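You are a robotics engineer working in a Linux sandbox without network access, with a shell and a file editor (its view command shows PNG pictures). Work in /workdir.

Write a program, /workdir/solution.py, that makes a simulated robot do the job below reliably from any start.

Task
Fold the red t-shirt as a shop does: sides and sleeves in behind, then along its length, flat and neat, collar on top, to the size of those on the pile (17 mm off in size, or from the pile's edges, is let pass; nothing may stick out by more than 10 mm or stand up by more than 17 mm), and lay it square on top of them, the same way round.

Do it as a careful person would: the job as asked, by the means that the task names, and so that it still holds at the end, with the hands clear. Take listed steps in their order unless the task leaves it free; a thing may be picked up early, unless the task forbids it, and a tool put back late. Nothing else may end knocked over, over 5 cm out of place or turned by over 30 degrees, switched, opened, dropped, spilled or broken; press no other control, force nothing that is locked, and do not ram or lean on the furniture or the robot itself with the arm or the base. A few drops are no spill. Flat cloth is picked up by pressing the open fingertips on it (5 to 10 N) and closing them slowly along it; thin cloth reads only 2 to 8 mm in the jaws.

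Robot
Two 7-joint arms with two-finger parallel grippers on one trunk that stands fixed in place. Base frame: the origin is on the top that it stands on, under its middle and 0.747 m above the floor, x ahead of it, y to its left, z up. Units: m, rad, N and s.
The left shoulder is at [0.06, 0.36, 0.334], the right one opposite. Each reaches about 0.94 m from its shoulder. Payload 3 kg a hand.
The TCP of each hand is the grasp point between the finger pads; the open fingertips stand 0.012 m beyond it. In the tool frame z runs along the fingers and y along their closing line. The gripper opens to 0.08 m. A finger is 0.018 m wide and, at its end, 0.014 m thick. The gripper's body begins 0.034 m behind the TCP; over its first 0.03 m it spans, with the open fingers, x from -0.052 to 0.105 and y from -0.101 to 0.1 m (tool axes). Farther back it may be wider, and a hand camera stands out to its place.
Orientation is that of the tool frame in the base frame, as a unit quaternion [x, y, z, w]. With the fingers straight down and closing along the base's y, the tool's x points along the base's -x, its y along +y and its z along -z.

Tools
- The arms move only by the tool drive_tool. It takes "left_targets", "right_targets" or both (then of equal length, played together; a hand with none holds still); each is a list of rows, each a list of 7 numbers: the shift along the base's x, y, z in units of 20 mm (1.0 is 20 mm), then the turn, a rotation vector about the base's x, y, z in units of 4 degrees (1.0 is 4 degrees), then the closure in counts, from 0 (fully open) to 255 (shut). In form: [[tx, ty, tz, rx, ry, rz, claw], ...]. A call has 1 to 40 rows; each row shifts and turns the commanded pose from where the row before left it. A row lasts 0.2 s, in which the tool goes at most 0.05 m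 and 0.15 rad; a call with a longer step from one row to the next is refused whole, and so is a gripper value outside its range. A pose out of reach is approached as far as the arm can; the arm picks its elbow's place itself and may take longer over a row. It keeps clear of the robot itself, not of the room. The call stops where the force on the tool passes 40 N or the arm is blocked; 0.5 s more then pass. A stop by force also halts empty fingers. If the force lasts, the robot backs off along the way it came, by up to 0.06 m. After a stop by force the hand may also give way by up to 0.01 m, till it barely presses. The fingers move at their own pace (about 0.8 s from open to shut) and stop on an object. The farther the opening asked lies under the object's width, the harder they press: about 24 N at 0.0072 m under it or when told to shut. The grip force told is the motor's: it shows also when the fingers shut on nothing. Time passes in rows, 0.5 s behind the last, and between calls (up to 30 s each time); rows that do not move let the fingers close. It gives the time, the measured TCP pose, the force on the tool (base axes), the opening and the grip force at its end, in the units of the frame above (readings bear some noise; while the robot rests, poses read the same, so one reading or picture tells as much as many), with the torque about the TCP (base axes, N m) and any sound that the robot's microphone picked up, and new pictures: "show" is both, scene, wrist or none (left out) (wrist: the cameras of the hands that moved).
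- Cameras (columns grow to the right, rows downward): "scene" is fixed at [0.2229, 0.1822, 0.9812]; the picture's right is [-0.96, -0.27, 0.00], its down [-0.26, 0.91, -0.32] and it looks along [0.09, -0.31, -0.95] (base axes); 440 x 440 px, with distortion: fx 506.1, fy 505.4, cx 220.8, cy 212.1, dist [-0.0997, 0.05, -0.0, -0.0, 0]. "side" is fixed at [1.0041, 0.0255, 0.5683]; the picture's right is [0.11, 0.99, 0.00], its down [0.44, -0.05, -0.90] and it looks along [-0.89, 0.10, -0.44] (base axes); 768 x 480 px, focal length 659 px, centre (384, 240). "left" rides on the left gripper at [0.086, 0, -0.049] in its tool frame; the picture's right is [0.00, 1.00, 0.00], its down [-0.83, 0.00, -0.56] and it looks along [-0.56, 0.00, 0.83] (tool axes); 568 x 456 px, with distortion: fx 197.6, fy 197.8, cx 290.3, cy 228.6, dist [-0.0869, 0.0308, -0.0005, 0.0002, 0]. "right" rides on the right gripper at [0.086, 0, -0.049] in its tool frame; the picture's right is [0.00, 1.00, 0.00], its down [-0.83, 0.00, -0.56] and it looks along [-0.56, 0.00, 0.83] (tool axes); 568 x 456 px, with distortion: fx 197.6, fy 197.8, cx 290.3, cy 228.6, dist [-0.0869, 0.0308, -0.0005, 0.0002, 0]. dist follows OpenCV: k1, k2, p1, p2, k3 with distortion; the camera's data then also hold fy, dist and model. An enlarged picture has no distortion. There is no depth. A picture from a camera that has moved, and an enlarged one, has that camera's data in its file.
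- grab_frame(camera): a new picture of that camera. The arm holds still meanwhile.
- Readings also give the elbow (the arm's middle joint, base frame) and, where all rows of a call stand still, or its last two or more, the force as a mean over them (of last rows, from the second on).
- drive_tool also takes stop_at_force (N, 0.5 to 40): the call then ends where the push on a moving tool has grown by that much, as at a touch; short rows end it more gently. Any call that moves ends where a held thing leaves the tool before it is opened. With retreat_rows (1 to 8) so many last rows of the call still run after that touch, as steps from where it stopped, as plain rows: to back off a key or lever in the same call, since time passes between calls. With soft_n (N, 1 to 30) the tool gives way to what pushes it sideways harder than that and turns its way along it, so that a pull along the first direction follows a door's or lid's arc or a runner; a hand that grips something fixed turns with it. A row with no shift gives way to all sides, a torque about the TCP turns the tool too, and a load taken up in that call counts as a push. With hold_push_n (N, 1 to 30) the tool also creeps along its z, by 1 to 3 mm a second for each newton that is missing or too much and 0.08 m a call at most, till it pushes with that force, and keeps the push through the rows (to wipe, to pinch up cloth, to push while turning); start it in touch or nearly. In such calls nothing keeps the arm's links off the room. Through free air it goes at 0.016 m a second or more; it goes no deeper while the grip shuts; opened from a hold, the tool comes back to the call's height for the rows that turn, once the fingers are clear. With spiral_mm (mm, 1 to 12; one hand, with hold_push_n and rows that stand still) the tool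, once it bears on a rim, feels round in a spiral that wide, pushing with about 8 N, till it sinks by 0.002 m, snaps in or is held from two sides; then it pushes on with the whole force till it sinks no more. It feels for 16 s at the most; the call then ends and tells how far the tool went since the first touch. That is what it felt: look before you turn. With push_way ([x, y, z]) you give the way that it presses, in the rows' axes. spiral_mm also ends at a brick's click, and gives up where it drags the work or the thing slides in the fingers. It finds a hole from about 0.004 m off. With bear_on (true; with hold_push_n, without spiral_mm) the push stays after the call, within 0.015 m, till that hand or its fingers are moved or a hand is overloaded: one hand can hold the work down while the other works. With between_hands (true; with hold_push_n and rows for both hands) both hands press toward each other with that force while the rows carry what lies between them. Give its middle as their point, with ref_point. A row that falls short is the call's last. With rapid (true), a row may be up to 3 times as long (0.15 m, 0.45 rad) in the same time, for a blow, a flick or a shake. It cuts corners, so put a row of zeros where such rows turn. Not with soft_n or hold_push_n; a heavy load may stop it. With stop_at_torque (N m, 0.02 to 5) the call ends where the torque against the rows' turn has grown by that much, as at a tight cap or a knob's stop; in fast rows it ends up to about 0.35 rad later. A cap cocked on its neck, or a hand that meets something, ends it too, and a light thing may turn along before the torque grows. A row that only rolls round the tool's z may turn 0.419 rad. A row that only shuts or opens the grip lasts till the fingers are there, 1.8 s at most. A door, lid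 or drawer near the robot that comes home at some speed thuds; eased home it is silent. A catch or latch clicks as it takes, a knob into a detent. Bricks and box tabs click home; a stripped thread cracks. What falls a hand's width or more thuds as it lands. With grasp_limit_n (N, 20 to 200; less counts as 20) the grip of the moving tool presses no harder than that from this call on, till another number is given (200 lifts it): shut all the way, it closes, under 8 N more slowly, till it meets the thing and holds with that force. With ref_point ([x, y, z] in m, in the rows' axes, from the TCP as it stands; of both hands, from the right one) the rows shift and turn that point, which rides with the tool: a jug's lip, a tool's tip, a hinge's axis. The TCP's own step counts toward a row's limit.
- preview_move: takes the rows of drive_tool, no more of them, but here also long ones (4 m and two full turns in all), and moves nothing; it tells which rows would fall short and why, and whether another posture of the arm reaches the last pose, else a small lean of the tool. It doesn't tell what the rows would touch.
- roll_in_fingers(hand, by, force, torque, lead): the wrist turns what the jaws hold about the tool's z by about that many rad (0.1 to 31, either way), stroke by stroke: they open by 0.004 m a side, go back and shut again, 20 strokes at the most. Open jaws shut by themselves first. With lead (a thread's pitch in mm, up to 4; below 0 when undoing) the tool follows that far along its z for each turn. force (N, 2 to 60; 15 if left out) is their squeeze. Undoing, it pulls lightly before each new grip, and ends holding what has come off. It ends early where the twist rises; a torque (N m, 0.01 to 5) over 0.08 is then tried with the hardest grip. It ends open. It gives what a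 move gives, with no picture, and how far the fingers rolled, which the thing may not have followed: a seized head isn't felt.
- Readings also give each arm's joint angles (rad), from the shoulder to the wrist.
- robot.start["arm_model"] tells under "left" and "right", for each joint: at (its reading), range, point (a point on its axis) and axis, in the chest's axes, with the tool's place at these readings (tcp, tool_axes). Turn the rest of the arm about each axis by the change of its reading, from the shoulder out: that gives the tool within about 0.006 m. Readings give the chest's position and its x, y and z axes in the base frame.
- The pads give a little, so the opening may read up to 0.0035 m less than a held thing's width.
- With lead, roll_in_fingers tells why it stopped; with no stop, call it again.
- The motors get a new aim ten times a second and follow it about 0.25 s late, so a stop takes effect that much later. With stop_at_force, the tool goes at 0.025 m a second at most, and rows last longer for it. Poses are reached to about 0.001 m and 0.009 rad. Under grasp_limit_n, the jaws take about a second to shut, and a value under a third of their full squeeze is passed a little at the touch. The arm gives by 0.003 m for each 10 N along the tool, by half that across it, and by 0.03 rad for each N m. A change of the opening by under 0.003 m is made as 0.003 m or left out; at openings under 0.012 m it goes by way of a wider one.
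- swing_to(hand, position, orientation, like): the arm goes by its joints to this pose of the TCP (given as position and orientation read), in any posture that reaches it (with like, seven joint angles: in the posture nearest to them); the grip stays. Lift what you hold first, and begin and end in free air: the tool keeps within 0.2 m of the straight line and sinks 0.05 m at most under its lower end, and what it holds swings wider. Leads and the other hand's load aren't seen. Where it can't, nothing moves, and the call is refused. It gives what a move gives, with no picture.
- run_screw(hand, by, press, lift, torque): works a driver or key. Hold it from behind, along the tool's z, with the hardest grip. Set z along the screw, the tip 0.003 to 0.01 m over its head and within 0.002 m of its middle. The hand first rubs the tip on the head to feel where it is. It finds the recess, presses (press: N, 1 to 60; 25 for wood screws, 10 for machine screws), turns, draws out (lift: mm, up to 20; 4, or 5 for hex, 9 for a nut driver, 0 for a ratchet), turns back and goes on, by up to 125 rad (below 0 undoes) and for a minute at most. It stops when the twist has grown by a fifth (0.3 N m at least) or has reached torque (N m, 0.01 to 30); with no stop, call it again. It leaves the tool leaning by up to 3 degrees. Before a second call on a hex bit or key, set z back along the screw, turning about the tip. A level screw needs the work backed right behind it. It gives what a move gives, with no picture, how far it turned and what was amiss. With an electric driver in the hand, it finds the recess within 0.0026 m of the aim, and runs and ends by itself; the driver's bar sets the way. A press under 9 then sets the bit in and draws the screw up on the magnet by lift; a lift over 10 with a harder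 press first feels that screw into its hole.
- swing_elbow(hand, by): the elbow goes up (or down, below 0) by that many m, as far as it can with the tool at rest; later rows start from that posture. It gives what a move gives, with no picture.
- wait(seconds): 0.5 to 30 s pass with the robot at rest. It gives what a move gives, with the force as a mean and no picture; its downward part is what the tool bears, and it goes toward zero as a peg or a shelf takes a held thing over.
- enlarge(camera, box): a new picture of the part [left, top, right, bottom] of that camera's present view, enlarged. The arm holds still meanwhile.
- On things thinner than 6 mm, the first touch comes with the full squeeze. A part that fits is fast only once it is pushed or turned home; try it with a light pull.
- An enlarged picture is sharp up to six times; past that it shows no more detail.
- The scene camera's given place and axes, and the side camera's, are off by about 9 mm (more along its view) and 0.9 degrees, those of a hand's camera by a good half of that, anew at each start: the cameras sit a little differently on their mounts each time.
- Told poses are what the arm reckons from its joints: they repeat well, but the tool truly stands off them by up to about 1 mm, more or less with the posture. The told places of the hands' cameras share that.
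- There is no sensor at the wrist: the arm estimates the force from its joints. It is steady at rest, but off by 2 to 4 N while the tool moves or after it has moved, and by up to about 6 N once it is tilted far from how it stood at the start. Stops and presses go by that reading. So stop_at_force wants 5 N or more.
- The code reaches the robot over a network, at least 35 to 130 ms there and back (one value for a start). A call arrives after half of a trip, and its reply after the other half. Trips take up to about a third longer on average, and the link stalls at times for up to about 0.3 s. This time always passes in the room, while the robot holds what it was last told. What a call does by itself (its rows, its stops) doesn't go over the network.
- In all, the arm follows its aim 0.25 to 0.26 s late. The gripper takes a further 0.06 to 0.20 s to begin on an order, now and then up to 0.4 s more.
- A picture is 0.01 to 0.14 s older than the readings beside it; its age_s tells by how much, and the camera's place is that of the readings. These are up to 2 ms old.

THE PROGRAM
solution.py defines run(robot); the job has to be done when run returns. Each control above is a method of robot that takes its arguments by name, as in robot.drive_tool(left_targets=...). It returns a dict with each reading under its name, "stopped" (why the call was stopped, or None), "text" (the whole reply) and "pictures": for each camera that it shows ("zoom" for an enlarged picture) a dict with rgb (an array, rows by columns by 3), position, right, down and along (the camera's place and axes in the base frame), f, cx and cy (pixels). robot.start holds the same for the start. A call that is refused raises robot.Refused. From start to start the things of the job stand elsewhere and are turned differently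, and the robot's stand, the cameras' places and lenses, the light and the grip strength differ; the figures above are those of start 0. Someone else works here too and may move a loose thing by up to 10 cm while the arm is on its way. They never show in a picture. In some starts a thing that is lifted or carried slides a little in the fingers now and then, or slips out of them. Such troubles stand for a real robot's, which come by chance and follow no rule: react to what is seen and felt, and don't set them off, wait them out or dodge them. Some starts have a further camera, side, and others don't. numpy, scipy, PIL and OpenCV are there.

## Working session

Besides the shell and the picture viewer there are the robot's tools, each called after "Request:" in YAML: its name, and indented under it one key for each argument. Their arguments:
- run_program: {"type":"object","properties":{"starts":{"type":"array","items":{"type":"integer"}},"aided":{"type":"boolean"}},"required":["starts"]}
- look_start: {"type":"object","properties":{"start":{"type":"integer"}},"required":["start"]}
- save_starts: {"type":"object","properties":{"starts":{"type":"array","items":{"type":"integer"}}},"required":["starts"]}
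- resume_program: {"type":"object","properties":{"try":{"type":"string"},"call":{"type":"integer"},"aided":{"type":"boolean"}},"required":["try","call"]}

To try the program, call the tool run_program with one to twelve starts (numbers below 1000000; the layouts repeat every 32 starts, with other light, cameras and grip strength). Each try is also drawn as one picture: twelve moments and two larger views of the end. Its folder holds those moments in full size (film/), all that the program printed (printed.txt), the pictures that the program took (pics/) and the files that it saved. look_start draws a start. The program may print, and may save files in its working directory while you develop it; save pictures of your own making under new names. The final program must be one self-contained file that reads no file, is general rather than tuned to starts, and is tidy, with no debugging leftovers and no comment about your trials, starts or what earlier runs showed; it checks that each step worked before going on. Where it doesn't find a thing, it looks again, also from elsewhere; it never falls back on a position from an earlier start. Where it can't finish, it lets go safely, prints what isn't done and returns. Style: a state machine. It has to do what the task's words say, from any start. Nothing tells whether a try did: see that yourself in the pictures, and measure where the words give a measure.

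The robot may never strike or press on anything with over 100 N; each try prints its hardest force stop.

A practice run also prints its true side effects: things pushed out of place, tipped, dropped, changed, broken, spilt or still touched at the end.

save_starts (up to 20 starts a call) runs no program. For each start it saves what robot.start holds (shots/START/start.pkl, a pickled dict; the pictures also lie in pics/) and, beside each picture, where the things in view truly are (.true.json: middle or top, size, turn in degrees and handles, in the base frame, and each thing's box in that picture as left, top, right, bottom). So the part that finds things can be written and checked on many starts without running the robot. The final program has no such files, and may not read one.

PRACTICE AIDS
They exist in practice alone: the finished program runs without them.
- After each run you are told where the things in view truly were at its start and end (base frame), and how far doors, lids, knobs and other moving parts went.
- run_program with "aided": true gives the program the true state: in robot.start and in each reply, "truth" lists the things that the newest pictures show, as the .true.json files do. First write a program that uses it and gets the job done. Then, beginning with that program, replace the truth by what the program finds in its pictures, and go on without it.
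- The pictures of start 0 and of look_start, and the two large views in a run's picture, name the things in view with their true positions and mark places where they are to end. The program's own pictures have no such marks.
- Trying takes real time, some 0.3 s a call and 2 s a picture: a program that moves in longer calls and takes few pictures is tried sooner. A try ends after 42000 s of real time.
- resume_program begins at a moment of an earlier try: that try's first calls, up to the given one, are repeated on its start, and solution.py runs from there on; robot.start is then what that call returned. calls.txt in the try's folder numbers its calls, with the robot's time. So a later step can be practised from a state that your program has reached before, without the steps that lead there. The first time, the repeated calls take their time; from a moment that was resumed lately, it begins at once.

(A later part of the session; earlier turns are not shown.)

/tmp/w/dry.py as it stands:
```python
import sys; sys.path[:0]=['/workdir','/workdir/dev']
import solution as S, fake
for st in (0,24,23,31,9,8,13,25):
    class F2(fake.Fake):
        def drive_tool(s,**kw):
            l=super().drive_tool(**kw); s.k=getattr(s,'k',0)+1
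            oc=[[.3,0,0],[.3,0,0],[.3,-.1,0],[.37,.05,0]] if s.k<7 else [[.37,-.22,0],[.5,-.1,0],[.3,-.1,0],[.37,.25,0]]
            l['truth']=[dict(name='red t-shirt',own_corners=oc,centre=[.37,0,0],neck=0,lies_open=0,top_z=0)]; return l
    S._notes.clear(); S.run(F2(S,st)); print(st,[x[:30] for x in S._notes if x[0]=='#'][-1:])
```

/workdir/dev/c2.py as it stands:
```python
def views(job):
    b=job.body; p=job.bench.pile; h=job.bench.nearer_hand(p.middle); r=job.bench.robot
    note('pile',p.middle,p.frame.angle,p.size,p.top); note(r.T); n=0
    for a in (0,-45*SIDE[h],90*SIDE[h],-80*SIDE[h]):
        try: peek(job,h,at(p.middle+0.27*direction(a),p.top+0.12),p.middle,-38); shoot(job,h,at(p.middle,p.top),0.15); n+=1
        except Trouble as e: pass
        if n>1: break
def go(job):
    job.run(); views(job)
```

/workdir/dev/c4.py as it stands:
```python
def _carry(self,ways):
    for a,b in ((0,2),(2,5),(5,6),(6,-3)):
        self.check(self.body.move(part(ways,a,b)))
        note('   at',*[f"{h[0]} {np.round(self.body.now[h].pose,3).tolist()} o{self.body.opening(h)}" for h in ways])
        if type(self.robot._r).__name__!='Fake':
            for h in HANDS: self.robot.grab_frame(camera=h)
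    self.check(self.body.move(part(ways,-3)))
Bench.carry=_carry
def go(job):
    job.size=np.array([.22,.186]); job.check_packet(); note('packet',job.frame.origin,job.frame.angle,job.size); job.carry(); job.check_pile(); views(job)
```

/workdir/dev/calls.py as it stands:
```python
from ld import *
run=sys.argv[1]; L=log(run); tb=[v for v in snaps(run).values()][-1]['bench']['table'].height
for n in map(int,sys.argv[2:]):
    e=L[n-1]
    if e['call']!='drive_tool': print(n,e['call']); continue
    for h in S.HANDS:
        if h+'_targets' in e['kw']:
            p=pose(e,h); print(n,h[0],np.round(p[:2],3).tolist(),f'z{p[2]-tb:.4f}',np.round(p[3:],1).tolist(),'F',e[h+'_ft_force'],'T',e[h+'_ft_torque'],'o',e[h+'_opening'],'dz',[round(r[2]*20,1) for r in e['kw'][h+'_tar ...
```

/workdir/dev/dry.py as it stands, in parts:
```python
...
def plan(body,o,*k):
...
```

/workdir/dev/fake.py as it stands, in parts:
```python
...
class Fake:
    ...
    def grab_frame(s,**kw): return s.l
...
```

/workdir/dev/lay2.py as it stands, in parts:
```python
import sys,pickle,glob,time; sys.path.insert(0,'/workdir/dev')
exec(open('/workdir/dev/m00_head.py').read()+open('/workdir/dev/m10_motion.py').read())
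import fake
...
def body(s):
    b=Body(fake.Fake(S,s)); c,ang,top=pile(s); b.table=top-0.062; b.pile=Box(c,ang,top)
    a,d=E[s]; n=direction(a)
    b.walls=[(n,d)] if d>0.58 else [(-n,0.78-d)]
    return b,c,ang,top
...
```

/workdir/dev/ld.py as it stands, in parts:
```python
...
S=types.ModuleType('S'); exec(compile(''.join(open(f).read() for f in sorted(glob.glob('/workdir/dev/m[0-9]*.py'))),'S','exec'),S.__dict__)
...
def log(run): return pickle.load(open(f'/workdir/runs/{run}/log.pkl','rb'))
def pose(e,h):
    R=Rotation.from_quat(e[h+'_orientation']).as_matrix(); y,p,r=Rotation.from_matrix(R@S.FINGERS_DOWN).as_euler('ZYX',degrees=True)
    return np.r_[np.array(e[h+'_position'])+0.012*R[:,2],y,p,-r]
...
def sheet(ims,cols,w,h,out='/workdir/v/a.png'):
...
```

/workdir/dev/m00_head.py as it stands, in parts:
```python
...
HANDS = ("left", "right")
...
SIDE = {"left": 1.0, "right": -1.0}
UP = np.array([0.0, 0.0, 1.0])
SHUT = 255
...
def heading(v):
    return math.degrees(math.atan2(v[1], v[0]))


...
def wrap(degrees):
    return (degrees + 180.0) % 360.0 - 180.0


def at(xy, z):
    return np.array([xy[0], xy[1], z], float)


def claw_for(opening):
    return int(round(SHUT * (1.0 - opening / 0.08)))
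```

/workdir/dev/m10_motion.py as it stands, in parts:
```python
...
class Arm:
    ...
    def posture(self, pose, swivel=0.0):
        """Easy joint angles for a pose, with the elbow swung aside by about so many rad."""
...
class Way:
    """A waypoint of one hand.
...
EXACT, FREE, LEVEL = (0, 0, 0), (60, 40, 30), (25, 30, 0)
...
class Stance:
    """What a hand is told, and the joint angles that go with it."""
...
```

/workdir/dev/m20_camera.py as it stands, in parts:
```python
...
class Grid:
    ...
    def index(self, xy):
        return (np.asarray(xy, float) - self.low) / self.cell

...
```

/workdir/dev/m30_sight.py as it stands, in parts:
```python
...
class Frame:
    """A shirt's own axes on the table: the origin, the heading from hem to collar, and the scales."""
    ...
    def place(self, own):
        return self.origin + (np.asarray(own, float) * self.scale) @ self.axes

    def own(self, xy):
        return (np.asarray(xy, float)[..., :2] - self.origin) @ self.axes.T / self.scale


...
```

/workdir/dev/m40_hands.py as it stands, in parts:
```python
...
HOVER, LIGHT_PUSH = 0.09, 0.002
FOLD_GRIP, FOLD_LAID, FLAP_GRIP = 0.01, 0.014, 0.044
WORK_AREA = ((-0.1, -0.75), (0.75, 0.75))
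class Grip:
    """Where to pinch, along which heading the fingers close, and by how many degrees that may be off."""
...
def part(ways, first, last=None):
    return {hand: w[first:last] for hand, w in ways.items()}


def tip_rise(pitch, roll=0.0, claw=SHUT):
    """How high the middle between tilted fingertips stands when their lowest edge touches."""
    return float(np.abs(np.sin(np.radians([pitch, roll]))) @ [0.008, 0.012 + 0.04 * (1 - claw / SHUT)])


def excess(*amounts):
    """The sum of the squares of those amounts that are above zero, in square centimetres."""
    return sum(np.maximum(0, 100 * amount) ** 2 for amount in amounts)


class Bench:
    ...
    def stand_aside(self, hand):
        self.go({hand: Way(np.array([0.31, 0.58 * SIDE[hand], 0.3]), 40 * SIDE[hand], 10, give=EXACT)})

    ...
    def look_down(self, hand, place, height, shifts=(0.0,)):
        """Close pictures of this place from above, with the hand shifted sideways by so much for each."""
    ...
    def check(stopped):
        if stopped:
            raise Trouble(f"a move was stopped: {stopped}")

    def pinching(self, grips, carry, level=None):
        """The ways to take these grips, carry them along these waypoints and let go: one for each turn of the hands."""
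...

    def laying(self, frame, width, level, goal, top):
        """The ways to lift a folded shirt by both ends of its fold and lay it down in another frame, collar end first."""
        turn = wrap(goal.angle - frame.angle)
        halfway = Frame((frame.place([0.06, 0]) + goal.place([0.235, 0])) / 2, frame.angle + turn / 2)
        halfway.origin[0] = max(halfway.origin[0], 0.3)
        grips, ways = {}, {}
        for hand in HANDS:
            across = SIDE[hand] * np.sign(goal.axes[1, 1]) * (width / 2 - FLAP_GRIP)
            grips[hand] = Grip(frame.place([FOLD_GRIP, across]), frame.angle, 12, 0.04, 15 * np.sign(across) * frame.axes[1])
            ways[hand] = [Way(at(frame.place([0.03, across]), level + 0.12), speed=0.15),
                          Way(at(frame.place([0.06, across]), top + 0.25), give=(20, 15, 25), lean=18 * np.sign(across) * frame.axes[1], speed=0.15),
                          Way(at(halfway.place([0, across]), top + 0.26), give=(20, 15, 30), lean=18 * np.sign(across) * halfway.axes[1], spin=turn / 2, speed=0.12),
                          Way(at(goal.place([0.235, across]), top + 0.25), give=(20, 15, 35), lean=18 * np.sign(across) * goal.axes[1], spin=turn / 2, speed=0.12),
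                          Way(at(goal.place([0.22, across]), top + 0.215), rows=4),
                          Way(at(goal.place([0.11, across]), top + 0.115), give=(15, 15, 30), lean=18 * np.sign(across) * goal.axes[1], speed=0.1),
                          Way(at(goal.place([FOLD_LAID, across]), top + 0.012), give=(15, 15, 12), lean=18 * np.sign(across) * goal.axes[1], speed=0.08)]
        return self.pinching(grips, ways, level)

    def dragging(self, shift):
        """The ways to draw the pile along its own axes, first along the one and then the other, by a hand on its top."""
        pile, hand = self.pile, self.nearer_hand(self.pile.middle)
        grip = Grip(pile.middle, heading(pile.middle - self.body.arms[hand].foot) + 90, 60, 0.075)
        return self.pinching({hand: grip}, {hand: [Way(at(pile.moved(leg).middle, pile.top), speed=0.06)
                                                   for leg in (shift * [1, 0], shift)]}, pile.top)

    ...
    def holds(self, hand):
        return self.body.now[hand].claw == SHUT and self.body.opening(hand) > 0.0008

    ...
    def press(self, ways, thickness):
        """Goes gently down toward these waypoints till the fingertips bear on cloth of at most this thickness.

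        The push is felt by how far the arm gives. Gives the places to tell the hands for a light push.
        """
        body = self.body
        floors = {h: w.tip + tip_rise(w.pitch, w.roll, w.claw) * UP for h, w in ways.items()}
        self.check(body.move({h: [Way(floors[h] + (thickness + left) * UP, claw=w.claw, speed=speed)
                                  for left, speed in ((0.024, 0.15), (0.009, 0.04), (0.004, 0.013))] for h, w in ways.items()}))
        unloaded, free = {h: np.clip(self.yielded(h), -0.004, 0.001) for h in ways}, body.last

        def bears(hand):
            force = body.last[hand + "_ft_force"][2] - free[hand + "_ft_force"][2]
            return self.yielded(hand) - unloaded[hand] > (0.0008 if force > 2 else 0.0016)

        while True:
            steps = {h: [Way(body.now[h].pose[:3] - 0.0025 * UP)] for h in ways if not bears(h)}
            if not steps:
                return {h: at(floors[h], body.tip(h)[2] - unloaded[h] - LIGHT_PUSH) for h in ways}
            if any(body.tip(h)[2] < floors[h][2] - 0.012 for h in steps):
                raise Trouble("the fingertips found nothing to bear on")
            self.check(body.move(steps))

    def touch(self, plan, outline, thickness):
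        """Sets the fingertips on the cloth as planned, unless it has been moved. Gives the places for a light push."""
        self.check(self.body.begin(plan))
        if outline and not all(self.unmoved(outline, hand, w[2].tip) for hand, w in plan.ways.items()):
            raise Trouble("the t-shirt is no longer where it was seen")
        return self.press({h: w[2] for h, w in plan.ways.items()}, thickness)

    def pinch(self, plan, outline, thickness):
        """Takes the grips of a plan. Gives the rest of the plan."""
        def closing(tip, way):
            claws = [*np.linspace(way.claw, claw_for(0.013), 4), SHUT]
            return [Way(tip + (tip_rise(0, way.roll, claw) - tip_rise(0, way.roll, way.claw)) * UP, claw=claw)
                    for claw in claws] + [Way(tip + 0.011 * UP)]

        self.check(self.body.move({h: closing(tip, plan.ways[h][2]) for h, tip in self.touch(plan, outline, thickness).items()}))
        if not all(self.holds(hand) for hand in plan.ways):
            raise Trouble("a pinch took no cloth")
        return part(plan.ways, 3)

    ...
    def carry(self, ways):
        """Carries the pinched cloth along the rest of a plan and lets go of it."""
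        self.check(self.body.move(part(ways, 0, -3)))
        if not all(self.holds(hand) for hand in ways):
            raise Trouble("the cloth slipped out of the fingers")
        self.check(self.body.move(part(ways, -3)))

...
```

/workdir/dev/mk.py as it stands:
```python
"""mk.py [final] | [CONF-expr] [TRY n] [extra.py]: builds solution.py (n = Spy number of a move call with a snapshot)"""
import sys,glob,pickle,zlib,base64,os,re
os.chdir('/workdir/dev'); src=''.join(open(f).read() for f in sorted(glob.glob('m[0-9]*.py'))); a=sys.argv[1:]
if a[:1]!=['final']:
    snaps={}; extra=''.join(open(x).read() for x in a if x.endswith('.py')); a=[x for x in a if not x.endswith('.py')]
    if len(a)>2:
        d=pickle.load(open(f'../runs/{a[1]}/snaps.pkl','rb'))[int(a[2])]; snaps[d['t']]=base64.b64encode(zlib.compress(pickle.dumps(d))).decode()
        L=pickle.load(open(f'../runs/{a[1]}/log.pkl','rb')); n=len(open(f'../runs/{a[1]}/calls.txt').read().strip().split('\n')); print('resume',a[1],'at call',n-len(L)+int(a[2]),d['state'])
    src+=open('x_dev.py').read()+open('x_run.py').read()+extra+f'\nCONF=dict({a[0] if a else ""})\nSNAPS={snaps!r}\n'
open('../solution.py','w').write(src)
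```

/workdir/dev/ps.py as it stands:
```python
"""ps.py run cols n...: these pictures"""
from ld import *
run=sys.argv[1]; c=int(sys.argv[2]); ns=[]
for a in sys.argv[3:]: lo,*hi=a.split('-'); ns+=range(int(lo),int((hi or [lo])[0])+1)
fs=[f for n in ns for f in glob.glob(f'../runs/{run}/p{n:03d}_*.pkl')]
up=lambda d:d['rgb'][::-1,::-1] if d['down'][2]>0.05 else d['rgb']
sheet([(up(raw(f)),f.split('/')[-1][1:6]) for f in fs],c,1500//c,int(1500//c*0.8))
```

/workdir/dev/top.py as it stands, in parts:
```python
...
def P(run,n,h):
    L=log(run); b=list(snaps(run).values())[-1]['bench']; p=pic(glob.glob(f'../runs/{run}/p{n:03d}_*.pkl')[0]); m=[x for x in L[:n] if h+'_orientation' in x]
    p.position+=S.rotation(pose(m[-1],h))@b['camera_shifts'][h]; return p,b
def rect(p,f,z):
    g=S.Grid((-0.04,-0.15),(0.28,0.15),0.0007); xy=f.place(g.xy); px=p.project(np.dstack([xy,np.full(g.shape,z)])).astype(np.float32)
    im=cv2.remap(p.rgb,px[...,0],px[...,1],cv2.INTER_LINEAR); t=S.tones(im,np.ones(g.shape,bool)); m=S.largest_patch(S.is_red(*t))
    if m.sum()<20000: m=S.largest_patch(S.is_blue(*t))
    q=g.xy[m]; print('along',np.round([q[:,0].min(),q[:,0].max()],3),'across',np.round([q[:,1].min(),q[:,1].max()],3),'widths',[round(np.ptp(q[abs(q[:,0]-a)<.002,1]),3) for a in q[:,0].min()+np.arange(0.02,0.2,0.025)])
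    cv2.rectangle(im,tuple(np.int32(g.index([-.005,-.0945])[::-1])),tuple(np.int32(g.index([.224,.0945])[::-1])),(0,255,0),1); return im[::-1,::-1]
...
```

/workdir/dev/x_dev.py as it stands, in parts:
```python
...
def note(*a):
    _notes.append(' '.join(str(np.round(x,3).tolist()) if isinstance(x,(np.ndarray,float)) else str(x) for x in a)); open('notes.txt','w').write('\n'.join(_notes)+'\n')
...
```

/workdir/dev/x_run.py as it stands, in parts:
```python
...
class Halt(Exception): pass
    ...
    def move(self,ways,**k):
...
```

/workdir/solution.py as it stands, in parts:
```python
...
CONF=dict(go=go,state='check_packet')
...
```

Request:
resume_program:
  try: "039_start54"
  call: 161
  aided: true

```text
start 54: the program ran to its end; ended at 304 s after 37 calls; force stops 0; side effects: none; picture: runs/042_start54/film.png
truly, at the start (base frame, m): red t-shirt middle [0.226, 0.037, 0.014], its own corners (two of the hem, then the upper outer ends) [[0.281, 0.049, -0.005], [0.221, 0.032, -0.006], [0.207, 0.105, -0.006], [0.245, -0.084, -0.006]], the middle of its top edge [0.174, 0.013, -0.006], 22% lying open; folded blue t-shirt middle [0.293, 0.499, 0.044], turned 67.0 degrees; folded yellow t-shirt middle [0.286, 0.506, 0.023], turned 68.0 degrees; folded green t-shirt middle [0.289, 0.497, 0.003], turned 65.0 degrees
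truly, at the end (base frame, m): red t-shirt middle [0.298, 0.495, 0.066], its own corners (two of the hem, then the upper outer ends) [[0.181, 0.5, 0.067], [0.214, 0.583, 0.066], [0.259, 0.512, 0.06], [0.252, 0.518, 0.066]], the middle of its top edge [0.21, 0.535, 0.063], 31% lying open; folded blue t-shirt middle [0.293, 0.499, 0.044], turned 67.0 degrees; folded yellow t-shirt middle [0.286, 0.506, 0.023], turned 68.0 degrees; folded green t-shirt middle [0.289, 0.497, 0.003], turned 65.0 degrees
```

```bash
cd /workdir/dev; cut -c1-220 ../runs/042_start54/notes.txt | tail -n +5; ls ../runs/042_start54/*zoom*; python3 ps.py 042_start54 4 14-60
```

```text
   plan 2 of 4 cost 31.7 s 2.0 l [0.364, 0.048][-154, -22]->[0.399, 0.509, 0.068][-109, -23, 8] r [0.27, 0.003][23, -10]->[0.357, 0.413, 0.068][63, -16, -1]
   press l z0.0086 y0.0026 F[-0.3, -2.2, 6.9] r z0.0082 y0.0022 F[-1.2, -0.9, 7.2]
   shut 0.004 0.004
   at l [0.343, 0.093, 0.306, -150.694, -23.213, 7.479] o0.0044 r [0.248, 0.048, 0.306, 25.987, -15.068, -1.765] o0.0041
   at l [0.21, 0.59, 0.271, -105.592, -23.23, 17.292] o0.0041 r [0.168, 0.494, 0.271, 63.868, -21.148, -61.043] o0.0041
   at l [0.311, 0.547, 0.171, -106.923, -23.711, 22.937] o0.0041 r [0.269, 0.45, 0.171, 64.88, -15.443, -19.331] o0.0037
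   at l [0.399, 0.509, 0.068, -108.93, -23.317, 7.508] o0.0041 r [0.357, 0.413, 0.068, 62.769, -16.296, -0.921] o0.0037
#29 (m29) check_pile t 289.4 w 314 open 0.31 top 0.088
pile [0.29, 0.499] 156.705 [0.219, 0.177] 0.056
{'name': 'red t-shirt', 'centre': [0.298, 0.495, 0.066], 'corners': [[0.229, 0.622, 0.056], [0.167, 0.438, 0.056], [0.343, 0.372, 0.075], [0.419, 0.542, 0.059]], 'top_z': 0.088, 'own_corners': [[0.181, 0.5, 0.067], [0.21
END t 304.2 w 323
../runs/042_start54/p005_zoom.pkl
../runs/042_start54/p006_zoom.pkl
../runs/042_start54/p033_zoom.pkl
../runs/042_start54/p035_zoom.pkl
../runs/042_start54/p037_zoom.pkl
```

View /workdir/v/a.png

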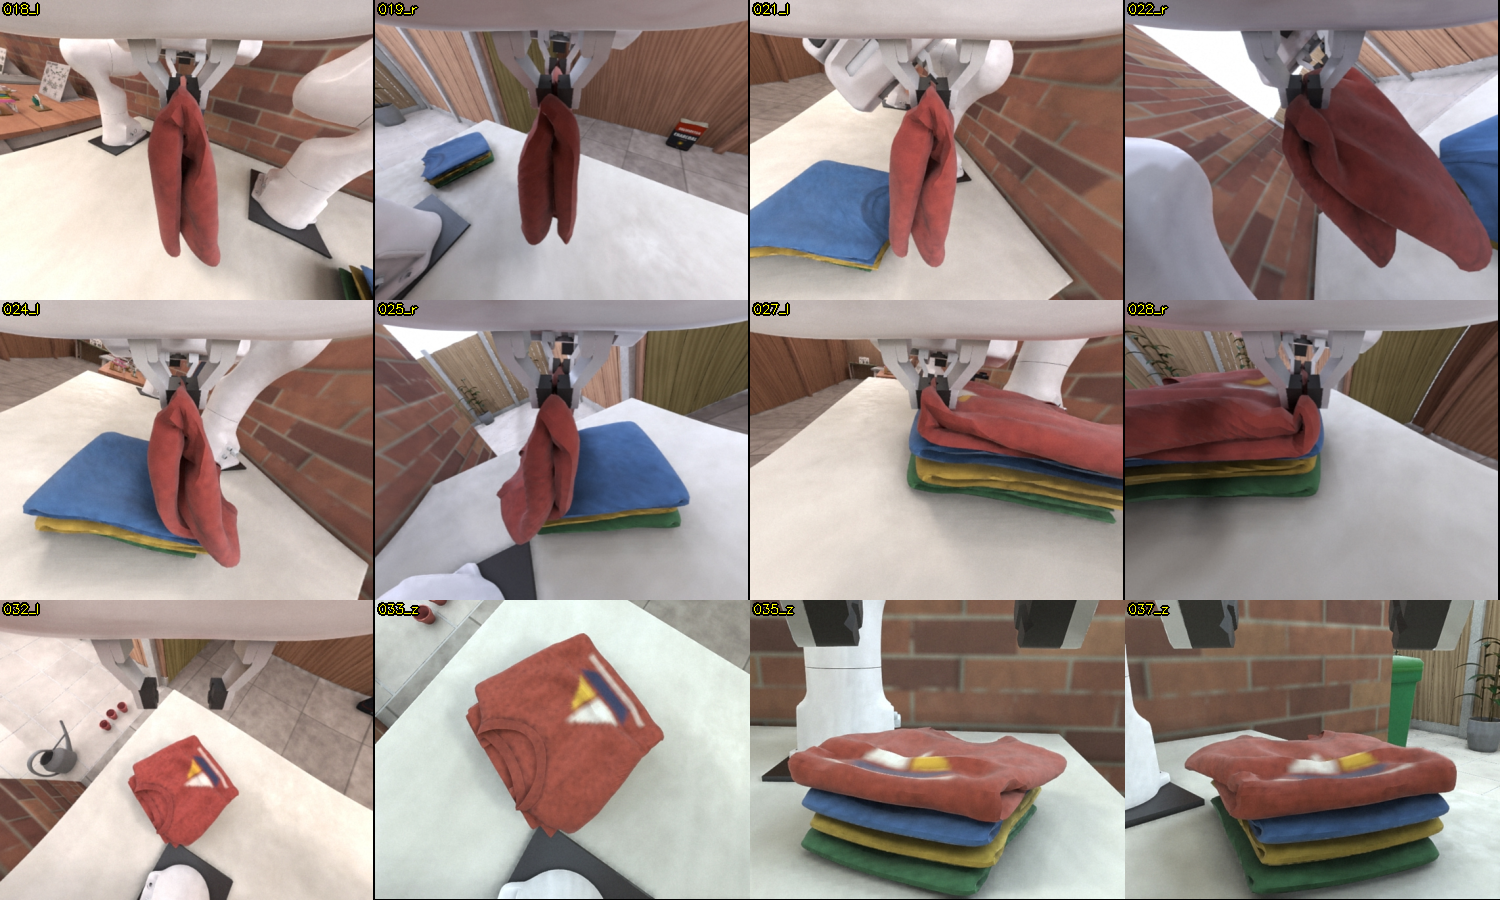

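```bash
cd /workdir/dev; sed -i "s/\[round(np.ptp(q\[abs(q\[:,0\]-a)<.002,1\]),3) for/[round(float(np.ptp(q[abs(q[:,0]-a)<.002,1])),3) for/" top.py; python3 top.py 040_start54:23:l:0.072 042_start54:33:l:0.072
```

```text
along [-0.007  0.213] across [-0.121  0.12 ] widths [0.183, 0.192, 0.208, 0.218, 0.226, 0.234, 0.24, 0.199]
along [0.002 0.215] across [-0.114  0.115] widths [0.19, 0.197, 0.205, 0.214, 0.22, 0.225, 0.227, 0.192]
```

View /workdir/v/a.png

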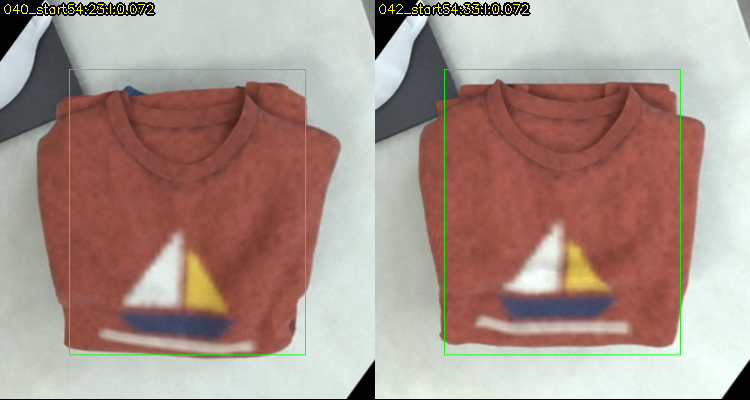

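```bash
cd /workdir/dev; cat > t8.py <<'E'
from ld import *
run=sys.argv[1]; L=log(run); last=None
for e in L:
    if 'left_orientation' in e: last=e
    T=[t for t in e.get('truth') or [] if t['name']=='red t-shirt']
    if T and last and last['left_opening']<0.01 and e['kw'].get('camera')=='left':
        l,r=pose(last,'left'),pose(last,'right'); f=S.Frame((l+r)[:2]/2,S.heading((l-r)[:2])+90)
        print(e['n'],last['t'],*[np.round([*f.own(q),q[2]-l[2]],3).tolist() for q in T[0]['own_corners']+[T[0]['neck']]])
E
python3 t8.py 042_start54
```

```text
18 275.4 [0.019, 0.051, -0.205] [0.015, -0.05, -0.203] [-0.005, -0.003, -0.136] [0.011, -0.008, -0.138] [0.035, -0.004, -0.183]
21 281.6 [0.031, 0.048, -0.202] [0.014, -0.049, -0.204] [-0.004, -0.003, -0.137] [0.012, -0.002, -0.136] [0.03, 0.002, -0.178]
24 284.1 [0.129, 0.041, -0.113] [0.122, -0.051, -0.12] [0.052, -0.002, -0.111] [0.07, -0.0, -0.111] [0.121, -0.0, -0.118]
27 286.9 [0.197, 0.042, -0.002] [0.199, -0.047, -0.003] [0.13, 0.001, -0.009] [0.137, -0.003, -0.003] [0.183, -0.001, -0.006]
```

```bash
cd /workdir/dev
python3 - <<'E'
s=open('m40_hands.py').read()
a=s.index('    def laying(');b=s.index('    def dragging(')
s=s[:a]+'''    def laying(self, frame, width, level, goal, top):
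        """The ways to lift a folded shirt by its fold and lay it down in another frame, collar end first.

        The pinches take in the turned-in sides too, and are tipped outward so that these don't swing open as it hangs.
        """
        turn = wrap(goal.angle - frame.angle)
        halfway = Frame((frame.place([0.06, 0]) + goal.place([0.235, 0])) / 2, frame.angle + turn / 2)
        halfway.origin[0] = max(halfway.origin[0], 0.3)
        steps = [(frame, 0.04, level + 0.1, 0, 25, 15), (frame, 0.08, top + 0.24, 0, ROOF, 25),
                 (halfway, 0, top + 0.25, turn / 2, ROOF, 30), (goal, 0.225, top + 0.24, turn / 2, ROOF, 35),
                 (goal, 0.215, top + 0.21, 0, ROOF, 35), (goal, 0.11, top + 0.115, 0, ROOF, 30),
                 (goal, FOLD_LAID, top + 0.012, 0, 22, 12)]
        grips, ways = {}, {}
        for hand in HANDS:
            side = SIDE[hand] * np.sign(goal.axes[1, 1])
            across = side * (width / 2 - FLAP_GRIP)
            grips[hand] = Grip(frame.place([FOLD_GRIP, across]), frame.angle, 12, FOLD_OPENING, 15 * side * frame.axes[1])
            ways[hand] = [Way(at(site.place([along, across]), height), give=(10, 8, roll), lean=lean * side * site.axes[1],
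                              spin=spin, speed=0.12, rows=4) for site, along, height, spin, lean, roll in steps]
        return self.pinching(grips, ways, level)

'''+s[b:]
s=s.replace("FOLD_GRIP, FOLD_LAID, FLAP_GRIP = 0.01, 0.014, 0.044","FOLD_GRIP, FOLD_LAID, FLAP_GRIP, ROOF, FOLD_OPENING = 0.01, 0.014, 0.048, 42, 0.04")
open('m40_hands.py','w').write(s)
E
python3 mk.py "go=go,state='check_packet'" 039_start54 7 c2.py c4.py; D=1 python3 dry.py 22; grep "  at" /tmp/w/notes.txt | cut -c1-200
```

```text
resume 039_start54 at call 161 check_packet
   plan 0 of 4 cost 84.4 s 5.8 l [0.357, 0.046][47, 37]->[0.396, 0.502, 0.068][104, 32, -5] r [0.276, 0.007][26, -14]->[0.36, 0.419, 0.068][87, -26, 6]

   at l [0.327, 0.109, 0.296, 52.412, 46.045, -11.68] o0.003 r [0.246, 0.07, 0.296, 29.591, -31.214, -1.333] o0.003
   at l [0.211, 0.582, 0.266, 100.988, 44.925, 5.489] o0.003 r [0.176, 0.499, 0.266, 80.192, -40.66, -47.566] o0.003
   at l [0.308, 0.54, 0.171, 101.918, 45.09, -20.913] o0.003 r [0.272, 0.457, 0.171, 84.78, -42.364, -21.566] o0.003
   at l [0.396, 0.502, 0.068, 103.905, 32.002, -5.174] o0.003 r [0.36, 0.419, 0.068, 86.649, -26.041, 5.693] o0.003
```

```bash
cd /workdir/dev; cat > c5.py <<'E'
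def go(job):
    B=job.bench; b=job.body; V=dict(inset=0.048,roof=42,opening=0.04,grip=0.01,close=0,end=0); V.update(CONF['V'].get(round(b.last['t']),{})); note(V)
    f=Frame((0.322,0.016),116); lv=B.table.height; grips={}; ways={}
    if V['end']: f=Frame(f.place([0.2,0]),296)
    for h in HANDS:
        s=(1 if V['end'] else -1)*SIDE[h]; c=s*(0.0965-V['inset']); c2=c-s*V['close']; yaw=116+90*SIDE[h]-360*(h=='left'); p0=V.get('p0',-19); g=V['grip']
        W=lambda a,c,z,p,**k:Way(at(f.place([a,c]),lv+z),yaw,p,0,EXACT,speed=0.15,**k)
        ways[h]=[W(g,c,0.09,p0),W(g,c,0.03,p0),W(g,c,0,p0,claw=claw_for(V['opening'])),W(0.05,c,0.1,(p0-V['roof'])/2),W(0.19,c2,0.2,-V['roof']),W(0.22,c2,0.24,-V['roof']),Way(rows=4),
                 W(0.215,c2,0.21-g,-V['roof']),W(0.11+g/2,c2,0.115-g/2,-V['roof']),W(g,c,0.012,p0),Way(claw=claw_for(V['opening'])),W(g,c,0.04,p0),W(g,c,0.1,p0)]
    st={h:Stance(np.r_[w[0].tip,w[0].yaw,w[0].pitch,0],0,b.arms[h].posture(np.r_[w[0].tip,w[0].yaw,w[0].pitch,0])) for h,w in ways.items()}
    rest=B.pinch(b.plan([ways]),None,0.008)
    B.check(b.move(part(rest,0,4))); real=type(B.robot._r).__name__!='Fake'
    if real: B.robot.grab_frame(camera='left')
    B.carry(part(rest,4)); B.rest(); B.stand_aside('right')
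    if real: B.look_down('left',np.array([0.275,0.11]),lv+0.02)
E
cat > t9.py <<'E'
from top import *
import subprocess
ims=[]
for run in sys.argv[1:]:
    print(run,[l for l in open(f'../runs/{run}/notes.txt') if 'inset' in l or 'shut' in l or 'press' in l]); subprocess.run(['python3','t8.py',run]); T=[t for e in log(run) for t in e.get('truth') or [] if t['name']=='red t-shirt'][-1]
    p,b=P(run,len(log(run)),'left'); ims.append((rect(p,S.Frame(S.Frame(T['centre'][:2],116).place([-0.1,0]),116),0.012),f"{run} top {T['top_z']+.006:.3f}"))
sheet(ims,min(4,len(ims)),375,400)
E
grep check_packet ../runs/039_start54/notes.txt | head -6; python3 mk.py "go=go,V={237:{},259:dict(opening=0.075,grip=0.025,roof=25),280:dict(end=1,inset=0.018,roof=10,p0=-10,grip=0.008),0:{}}" 039_start54 7 c5.py;  python3 dry.py 22; tail -3 /tmp/w/notes.txt
```

```text
#0 (m0) check_packet t 232.1 w 0 open 0.29 top 0.034
#9 (m7) check_packet t 237.1 w 7 open 0.29 top 0.034
#22 (m22) check_packet t 259.2 w 28 open 0.29 top 0.034
#35 (m35) check_packet t 280.5 w 48 open 0.29 top 0.034
#48 (m48) check_packet t 302.0 w 68 open 0.29 top 0.034
#61 (m61) check_packet t 323.2 w 88 open 0.29 top 0.034
resume 039_start54 at call 161 check_packet
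FAILED NoWay('not enough reach for the right arm near [0.19 0.18 0.21]')
   noplan 1 not enough reach for the right arm near [0.19 0.18 0.21]

    raise NoWay(f"not enough {kind} for the {hand} arm near {np.round(place, 2)}")
M.NoWay: not enough reach for the right arm near [0.19 0.18 0.21]
```

```bash
cd /workdir/dev; python3 - <<'E'
s=open('c5.py').read()
s=s.replace("f=Frame((0.322,0.016),116);","f=Frame((0.322,0.016),116); G=Frame((0.47,-0.02),170);").replace("f=Frame(f.place([0.2,0]),296)","f=Frame(f.place([0.2,0]),296); G=Frame(G.place([0.2,0]),350)")
a=s.index("        W=lambda");b=s.index("    st={h")
s=s[:a]+'''        W=lambda f,a,c,z,p,**k:Way(at(f.place([a,c]),lv+z),yaw+54*(f is G),p,0,EXACT,speed=0.15,**k); R=-V['roof']
        ways[h]=[W(f,g,c,0.09,p0),W(f,g,c,0.03,p0),W(f,g,c,0,p0,claw=claw_for(V['opening'])),W(f,0.02,c,0.1,p0),W(f,0.07,c2,0.24,p0),W(G,0.22,c2,0.24,R),Way(rows=4),
                 W(G,0.215,c2,0.21-g,R),W(G,0.11+g/2,c2,0.115-g/2,R),W(G,g,c,0.012,p0),Way(claw=claw_for(V['opening'])),W(G,g,c,0.04,p0),W(G,g,c,0.1,p0)]
'''+s[b:]
s=s.replace("np.array([0.275,0.11])","np.array([0.37,0.0])")
open('c5.py','w').write(s)
E
sed -i 's/116/170/g' t9.py; python3 mk.py "go=go,V={237:{},259:dict(opening=0.075,grip=0.025,roof=25),280:dict(end=1,inset=0.018,roof=10,p0=-10,grip=0.008),0:{}}" 039_start54 7 c5.py;  python3 dry.py 22; tail -3 /tmp/w/notes.txt
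```

```text
resume 039_start54 at call 161 check_packet
FAILED NoWay('not enough reach for the left arm near [0.26 0.07 0.23]')
   noplan 1 not enough reach for the left arm near [0.26 0.07 0.23]

    raise NoWay(f"not enough {kind} for the {hand} arm near {np.round(place, 2)}")
M.NoWay: not enough reach for the left arm near [0.26 0.07 0.23]
```

```bash
cd /workdir/dev; D=1 python3 dry.py 22 | cut -c1-220 | sed -n 4,10p; python3 -c "
from ld import *
import fake
print(np.round(fake.Fake(S,0).arms['left'].limits,2).tolist())"
```

```text
   l [0.36, 0.06, 0.09][-154, -19, 0] [0.6, 0.2, 0.1, 2.5, 0.5, 0.6, -2.4] r [0.27, 0.01, 0.09][26, -19, 0] [2.1, 0.6, -1.2, 2.4, -2.1, -0.4, 2.8] r.reach6=-0.758 o.room0=-0.058
   l [0.33, 0.1, 0.23][-154, -19, 0] [0.6, -0.3, 0.0, 2.6, 0.4, 1.0, -2.3] r [0.25, 0.06, 0.23][26, -19, 0] [2.4, 0.7, -1.5, 2.1, -2.4, -0.8, 3.2] r.reach6=-1.124 r.room2=0.026 o.room0=-0.031
   l [0.26, 0.07, 0.23][-100, -42, 0] [0.8, -0.6, 0.1, 3.0, 1.2, 0.6, -1.9] r [0.24, -0.03, 0.23][80, -42, 0] [3.6, -0.2, -2.5, 2.6, -3.2, -0.1, 2.7] l.reach3=0.044 r.reach0=-0.775 r.aim0=-0.526
   l [0.26, 0.07, 0.23][-100, -42, 0] [0.8, -0.6, 0.1, 3.0, 1.2, 0.6, -1.9] r [0.24, -0.03, 0.23][80, -42, 0] [2.6, 1.1, -2.5, 2.9, -2.5, -1.3, 0.7] l.reach3=0.044 r.reach5=-0.695 r.aim0=-0.934 r.room3=-0.074
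   l [0.27, 0.07, 0.19][-100, -42, 0] [0.8, -0.4, 0.0, 3.0, 1.4, 0.6, -2.1] r [0.25, -0.03, 0.19][80, -42, 0] [2.3, 0.4, -1.7, 3.0, -1.2, -0.9, 0.6] l.reach3=0.074 r.reach5=-0.341
   l [0.37, 0.05, 0.1][-100, -42, 0] [0.8, 0.1, -0.1, 2.6, 1.6, 0.6, -2.5] r [0.35, -0.05, 0.1][80, -42, 0] [1.3, 0.6, -0.9, 2.7, -1.0, -1.1, 0.3] r.reach5=-0.551
   l [0.47, 0.03, 0.01][-100, -19, 0] [0.9, 0.6, -0.2, 2.2, 1.2, 0.4, -2.1] r [0.45, -0.07, 0.01][80, -19, 0] [1.1, 0.9, -0.8, 2.1, -1.5, -0.8, 0.9] r.reach5=-0.245
[[-2.86, 2.86], [-1.73, 1.73], [-2.86, 2.86], [0.75, 3.04], [-2.86, 2.86], [-0.58, 3.12], [-3.65, 2.08]]
```

```bash
cd /workdir/dev; python3 - <<'E'
s=open('c5.py').read()
s=s.replace("G=Frame((0.47,-0.02),170)","G=Frame((0.41,0.08),116)").replace("yaw+54*(f is G)","yaw").replace("p0=V.get('p0',-19)","p0=V.get('p0',-18)-4*SIDE[h]").replace("np.array([0.37,0.0])","np.array([0.366,0.17])")
open('c5.py','w').write(s)
E
sed -i 's/170/116/g' t9.py; cat > v5.sh <<'E'
python3 mk.py "go=go,V={237:{},259:dict(opening=0.075,grip=0.025,roof=25),280:dict(end=1,inset=0.018,roof=10,p0=-10,grip=0.008),0:{}}" 039_start54 7 c5.py
E
sh v5.sh;  D=1 python3 dry.py 22 | cut -c1-220; tail -3 /tmp/w/notes.txt
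```

```text
resume 039_start54 at call 161 check_packet
   l [0.36, 0.05, 0.08][-154, -22, 0] [0.6, 0.2, 0.1, 2.5, 0.5, 0.7, -2.4] r [0.27, 0.0, 0.08][26, -14, 0] [1.3, 0.1, -0.3, 2.7, -0.8, 0.1, 1.3] o.room0=0.029
   l [0.36, 0.05, 0.02][-154, -22, 0] [0.6, 0.4, 0.1, 2.4, 0.6, 0.5, -2.5] r [0.27, 0.0, 0.02][26, -14, 0] [1.4, 0.4, -0.5, 2.6, -1.1, -0.1, 1.7] o.room0=-0.004
   l [0.36, 0.05, -0.01][-154, -22, 0] [0.6, 0.5, 0.1, 2.4, 0.6, 0.5, -2.6] r [0.27, 0.0, -0.01][26, -14, 0] [1.6, 0.6, -0.7, 2.5, -1.2, -0.2, 1.8] l.floor3=0.003 o.room0=-0.022
   l [0.36, 0.06, 0.09][-154, -22, 0] [0.6, 0.2, 0.1, 2.5, 0.5, 0.7, -2.4] r [0.27, 0.01, 0.09][26, -14, 0] [1.1, 0.1, -0.2, 2.7, -0.8, 0.1, 1.3] o.room0=0.029
   l [0.33, 0.1, 0.23][-154, -22, 0] [0.6, -0.3, 0.0, 2.6, 0.4, 1.0, -2.3] r [0.25, 0.06, 0.23][26, -14, 0] [0.9, -0.2, 0.3, 2.6, -0.2, 0.6, 0.9] o.room0=0.032
   l [0.36, 0.3, 0.23][-154, -42, 0] [0.4, -0.2, -0.4, 2.5, 0.3, 1.5, -2.8] r [0.27, 0.26, 0.23][26, -42, 0] [1.1, 0.3, 0.2, 2.1, -1.2, 0.6, 1.8]
   l [0.36, 0.3, 0.23][-154, -42, 0] [0.4, -0.2, -0.4, 2.5, 0.3, 1.5, -2.8] r [0.27, 0.26, 0.23][26, -42, 0] [1.1, 0.3, 0.2, 2.1, -1.2, 0.6, 1.8]
   l [0.36, 0.29, 0.19][-154, -42, 0] [0.4, -0.1, -0.4, 2.5, 0.3, 1.4, -2.8] r [0.27, 0.25, 0.19][26, -42, 0] [1.1, 0.3, 0.2, 2.1, -1.3, 0.6, 1.9] r.reach6=0.163 o.room0=0.035
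   l [0.4, 0.2, 0.1][-154, -42, 0] [0.5, 0.3, -0.3, 2.4, 0.5, 1.2, -2.9] r [0.32, 0.16, 0.1][26, -42, 0] [1.1, 0.4, 0.1, 2.2, -1.8, 0.5, 2.3] r.reach6=-0.224
   l [0.45, 0.11, 0.01][-154, -22, 0] [0.7, 0.5, -0.1, 2.3, 0.6, 0.7, -2.7] r [0.36, 0.07, 0.01][26, -14, 0] [0.8, 0.6, 0.0, 2.3, -1.0, 0.1, 1.4] o.room0=0.010
   l [0.45, 0.11, 0.01][-154, -22, 0] [0.7, 0.5, -0.1, 2.3, 0.6, 0.7, -2.7] r [0.36, 0.07, 0.01][26, -14, 0] [0.8, 0.6, 0.0, 2.3, -1.0, 0.1, 1.4] o.room0=0.010
   l [0.45, 0.11, 0.03][-154, -22, 0] [0.7, 0.4, -0.2, 2.3, 0.6, 0.7, -2.7] r [0.36, 0.07, 0.03][26, -14, 0] [0.8, 0.5, 0.1, 2.3, -0.9, 0.2, 1.3] o.room0=0.021
   l [0.45, 0.11, 0.09][-154, -22, 0] [0.7, 0.3, -0.2, 2.3, 0.5, 0.8, -2.6] r [0.36, 0.07, 0.09][26, -14, 0] [0.6, 0.3, 0.3, 2.4, -0.7, 0.3, 1.1] o.room0=0.029
FAILED NoWay('not enough reach for the right arm near [0.31 0.18 0.12]')
   noplan 1 not enough reach for the right arm near [0.31 0.18 0.12]

    raise NoWay(f"not enough {kind} for the {hand} arm near {np.round(place, 2)}")
M.NoWay: not enough reach for the right arm near [0.31 0.18 0.12]
```

```bash
cd /workdir/dev; python3 - <<'E'
s=open('m40_hands.py').read()
a=s.index('        steps = [(frame, 0.04');b=s.index('        grips, ways = {}, {}\n        for hand in HANDS:\n            side')
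s=s[:a]+'''        hang = top + 0.24 - BITE
        steps = [(frame, 0.04, level + 0.1, 0, 20, 15), (frame, 0.08, hang + 0.03, 0, ROOF, 25),
                 (halfway, 0, hang + 0.04, turn / 2, ROOF, 30), (goal, 0.225, hang + 0.03, turn / 2, ROOF, 35),
                 (goal, 0.215, hang, 0, ROOF, 35), (goal, 0.12, hang - 0.088, 0, ROOF, 30),
                 (goal, BITE - 0.016, top + 0.014, 0, 20, 12)]
'''+s[b:]
s=s.replace("frame.place([FOLD_GRIP, across]), frame.angle, 12, FOLD_OPENING,","frame.place([BITE / 2 - 0.005, across]), frame.angle, 12, BITE + 0.01,")
s=s.replace("FOLD_GRIP, FOLD_LAID, FLAP_GRIP, ROOF, FOLD_OPENING = 0.01, 0.014, 0.048, 42, 0.04","BITE, FLAP_GRIP, ROOF = 0.065, 0.044, 22").replace("give=(10, 8, roll)","give=(10, 12, roll)")
s=s.replace("claws = [*np.linspace(way.claw, claw_for(0.013), 4), SHUT]","claws = [*np.linspace(way.claw, claw_for(0.013), (SHUT - way.claw) // 25 + 1), SHUT]")
open('m40_hands.py','w').write(s)
E
python3 mk.py "go=go,state='check_packet'" 039_start54 7 c2.py c4.py; D=1 python3 dry.py 22 | cut -c1-250; grep "  at" /tmp/w/notes.txt | cut -c1-200
```

```text
resume 039_start54 at call 161 check_packet
   plan 2 of 4 cost 35.0 s 1.9 l [0.353, 0.063][-154, -21]->[0.365, 0.52, 0.07][-108, -16, 3] r [0.265, 0.021][30, -11]->[0.326, 0.43, 0.07][73, -23, -12]

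   at l [0.331, 0.111, 0.261, -151.692, -22.983, -0.513] o0.003 r [0.242, 0.068, 0.261, 25.36, -16.952, -0.625] o0.003
   at l [0.213, 0.585, 0.231, -107.607, -25.32, -2.822] o0.003 r [0.174, 0.495, 0.231, 62.752, -16.993, -46.599] o0.003
   at l [0.3, 0.548, 0.143, -108.317, -22.003, 0.294] o0.003 r [0.261, 0.458, 0.143, 68.238, -17.733, -31.761] o0.003
   at l [0.365, 0.52, 0.07, -107.936, -16.471, 2.833] o0.003 r [0.326, 0.43, 0.07, 72.5, -23.112, -12.441] o0.003
```

Request:
resume_program:
  try: "039_start54"
  call: 161
  aided: true

```text
start 54: the program crashed; ended at 265 s after 16 calls; force stops 0; side effects: red tee is still touched; picture: runs/043_start54/film.png
truly, at the start (base frame, m): red t-shirt middle [0.226, 0.037, 0.014], its own corners (two of the hem, then the upper outer ends) [[0.281, 0.049, -0.005], [0.221, 0.032, -0.006], [0.207, 0.105, -0.006], [0.245, -0.084, -0.006]], the middle of its top edge [0.174, 0.013, -0.006], 22% lying open; folded blue t-shirt middle [0.293, 0.499, 0.044], turned 67.0 degrees; folded yellow t-shirt middle [0.286, 0.506, 0.023], turned 68.0 degrees; folded green t-shirt middle [0.289, 0.497, 0.003], turned 65.0 degrees
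truly, at the end (base frame, m): red t-shirt middle [0.288, 0.089, 0.005], its own corners (two of the hem, then the upper outer ends) [[0.215, 0.156, 0.002], [0.28, 0.198, 0.003], [0.271, 0.09, -0.002], [0.319, 0.104, 0.006]], the middle of its top edge [0.239, 0.182, 0.0], 25% lying open; folded green t-shirt middle [0.289, 0.497, 0.003], turned 65.0 degrees; folded blue t-shirt middle [0.293, 0.499, 0.044], turned 67.0 degrees; folded yellow t-shirt middle [0.286, 0.506, 0.023], turned 68.0 degrees
Traceback (most recent call last):
  File "solution.py", line 1767, in run
    try: CONF.get('go',Job.run)(job)
         ~~~~~~~~~~~~~~~~~~~~~~^^^^^
  File "solution.py", line 1790, in go
    job.size=np.array([.22,.186]); job.check_packet(); note('packet',job.frame.origin,job.frame.angle,job.size); job.carry(); job.check_pile(); views(job)
                                                                                                                 ~~~~~~~~~^^
  File "solution.py", line 1734, in g
    return f(self)
  File "solution.py", line 1637, in carry
    self.handle(self.body.plan(self.laying(self.frame, self.bench.pile)), 0.012)
    ~~~~~~~~~~~^^^^^^^^^^^^^^^^^^^^^^^^^^^^^^^^^^^^^^^^^^^^^^^^^^^^^^^^^^^^^^^^^
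  File "solution.py", line 1326, in handle
    self.bench.carry(self.bench.pinch(plan, self.outline, thickness))
                     ~~~~~~~~~~~~~~~~^^^^^^^^^^^^^^^^^^^^^^^^^^^^^^^
  File "solution.py", line 1161, in pinch
    self.check(self.body.move({h: closing(tip, plan.ways[h][2]) for h, tip in self.touch(plan, outline, thickness).items()}))
    ~~~~~~~~~~^^^^^^^^^^^^^^^^^^^^^^^^^^^^^^^^^^^^^^^^^^^^^^^^^^^^^^^^^^^^^^^^^^^^^^^^^^^^^^^^^^^^^^^^^^^^^^^^^^^^^^^^^^^^^^^
  File "solution.py", line 1014, in check
    raise Trouble(f"a move was stopped: {stopped}")
<run_path>.Trouble: a move was stopped: stopped in row 9 (left hand): the held thing left the tool; the commanded pose is now the measured one
```

```bash
cd /workdir/dev; python3 calls.py 043_start54 15 16; python3 -c "
from ld import *
e=log('043_start54')[-1]; print(e['text'][:900]); print([r[6] for r in e['kw']['left_targets']])"
```

```text
15 r [0.262, 0.018] z0.0095 [32.5, -10.9, -0.2] F [-0.2, -0.8, 7.6] T [-0.04, 0.06, 0.21] o 0.0748 dz [-2.5] 16 
16 l [0.358, 0.064] z0.0129 [-152.7, -20.6, 0.3] F [1.8, -1.9, 4.1] T [0.29, -0.02, -0.24] o 0.0197 dz [-0.8, 0.0, 0.0, 0.0, 0.0, 0.0, -0.0, 0.0, 0.0, 0.0, 0.0, 11.0] 255 stopped in row 9 (le
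16 r [0.262, 0.018] z0.0107 [32.5, -10.9, -0.4] F [0.3, -0.3, 3.7] T [-0.06, -0.06, 0.11] o 0.0197 dz [-0.1, 0.0, -0.0, 0.0, -0.0, 0.0, 0.0, -0.0, 0.0, -0.0, 0.0, 11.0] 255 stopped in row 9 (le
t: 264.8
left_position: [0.3618, 0.0656, 0.0172]
left_orientation: [0.956, 0.232, -0.174, 0.04]
left_ft_force: [1.8, -1.9, 4.1]
left_ft_torque: [0.29, -0.02, -0.24]
left_opening: 0.0197
left_gripper_force: 0.7
left_joint angles: [0.557, 0.424, 0.162, 2.477, 0.618, 0.466, -2.543]
left_elbow: [0.2271, 0.2411, 0.588]
right_position: [0.2598, 0.0172, 0.0155]
right_orientation: [-0.279, 0.956, 0.03, 0.09]
right_ft_force: [0.3, -0.3, 3.7]
right_ft_torque: [-0.06, -0.06, 0.11]
right_opening: 0.0197
right_gripper_force: 0.9
right_joint angles: [1.333, 0.463, -0.351, 2.606, -0.775, -0.106, 1.241]
right_elbow: [0.1368, -0.1621, 0.5821]
left joints allow a turn about the tool's z of: [2.269, -4.887]
right joints allow a turn about the tool's z of: [2.618, -1.92]
chest position: [-0.0001, -0.0001, 0.3341]
chest axes: [[1.0, 0.0, 0.0001], [0.0, 1.0, 0.0], [-0.0001, 0.0, 1.0]]
stopped in row 9 (left h
[16, 38, 60, 82, 104, 126, 148, 170, 192, 214, 255, 255]
```

```bash
cd /workdir/dev; python3 - <<'E'
s=open('m40_hands.py').read()
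a=s.index('        def closing(tip, way):');b=s.index('        if not all(self.holds(hand) for hand in plan.ways):')
s=s[:a]+'''        body, tips = self.body, self.touch(plan, outline, thickness)
        for _ in range(4):
            openings = np.arange(max(map(body.opening, tips)), 0.012, -0.006)
            stopped = body.move({h: [Way(tip, claw=claw_for(opening)) for opening in openings]
                                 + [Way(tip, claw=SHUT), Way(tip + 0.011 * UP)] for h, tip in tips.items()})
            # Cloth that buckles between the closing fingers may be told as lost.
            if not stopped or "left the tool" not in stopped:
                break
        self.check(stopped)
'''+s[b:]
a=s.index('def tip_rise');b=s.index('def excess')
s=s[:a]+'''def tip_rise(pitch):
    """How high the middle of a pitched fingertip stands when its edge touches."""
    return 0.008 * abs(math.sin(math.radians(pitch)))


'''+s[b:]
s=s.replace("tip_rise(w.pitch, w.roll, w.claw)","tip_rise(w.pitch)")
open('m40_hands.py','w').write(s)
s=open('m00_head.py').read()
s=s.replace("return int(round(SHUT * (1.0 - opening / 0.08)))","return max(0, round(SHUT * (1.0 - opening / 0.08)))")
open('m00_head.py','w').write(s)
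E
python3 mk.py "go=go,state='check_packet'" 039_start54 7 c2.py c4.py; D=1 python3 dry.py 22 | cut -c1-250
```

```text
resume 039_start54 at call 161 check_packet
   plan 2 of 4 cost 35.0 s 1.8 l [0.353, 0.063][-154, -21]->[0.365, 0.52, 0.07][-108, -16, 3] r [0.265, 0.021][30, -11]->[0.326, 0.43, 0.07][73, -23, -12]
```

Request:
resume_program:
  try: "039_start54"
  call: 161
  aided: true

```text
start 54: the program ran to its end; ended at 300 s after 37 calls; force stops 0; side effects: none; picture: runs/044_start54/film.png
truly, at the start (base frame, m): red t-shirt middle [0.226, 0.037, 0.014], its own corners (two of the hem, then the upper outer ends) [[0.281, 0.049, -0.005], [0.221, 0.032, -0.006], [0.207, 0.105, -0.006], [0.245, -0.084, -0.006]], the middle of its top edge [0.174, 0.013, -0.006], 22% lying open; folded blue t-shirt middle [0.293, 0.499, 0.044], turned 67.0 degrees; folded yellow t-shirt middle [0.286, 0.506, 0.023], turned 68.0 degrees; folded green t-shirt middle [0.289, 0.497, 0.003], turned 65.0 degrees
truly, at the end (base frame, m): red t-shirt middle [0.297, 0.499, 0.067], its own corners (two of the hem, then the upper outer ends) [[0.191, 0.515, 0.065], [0.214, 0.585, 0.064], [0.274, 0.497, 0.059], [0.297, 0.531, 0.066]], the middle of its top edge [0.214, 0.527, 0.06], 28% lying open; folded blue t-shirt middle [0.293, 0.499, 0.044], turned 67.0 degrees; folded yellow t-shirt middle [0.286, 0.506, 0.023], turned 68.0 degrees; folded green t-shirt middle [0.289, 0.497, 0.003], turned 65.0 degrees
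```

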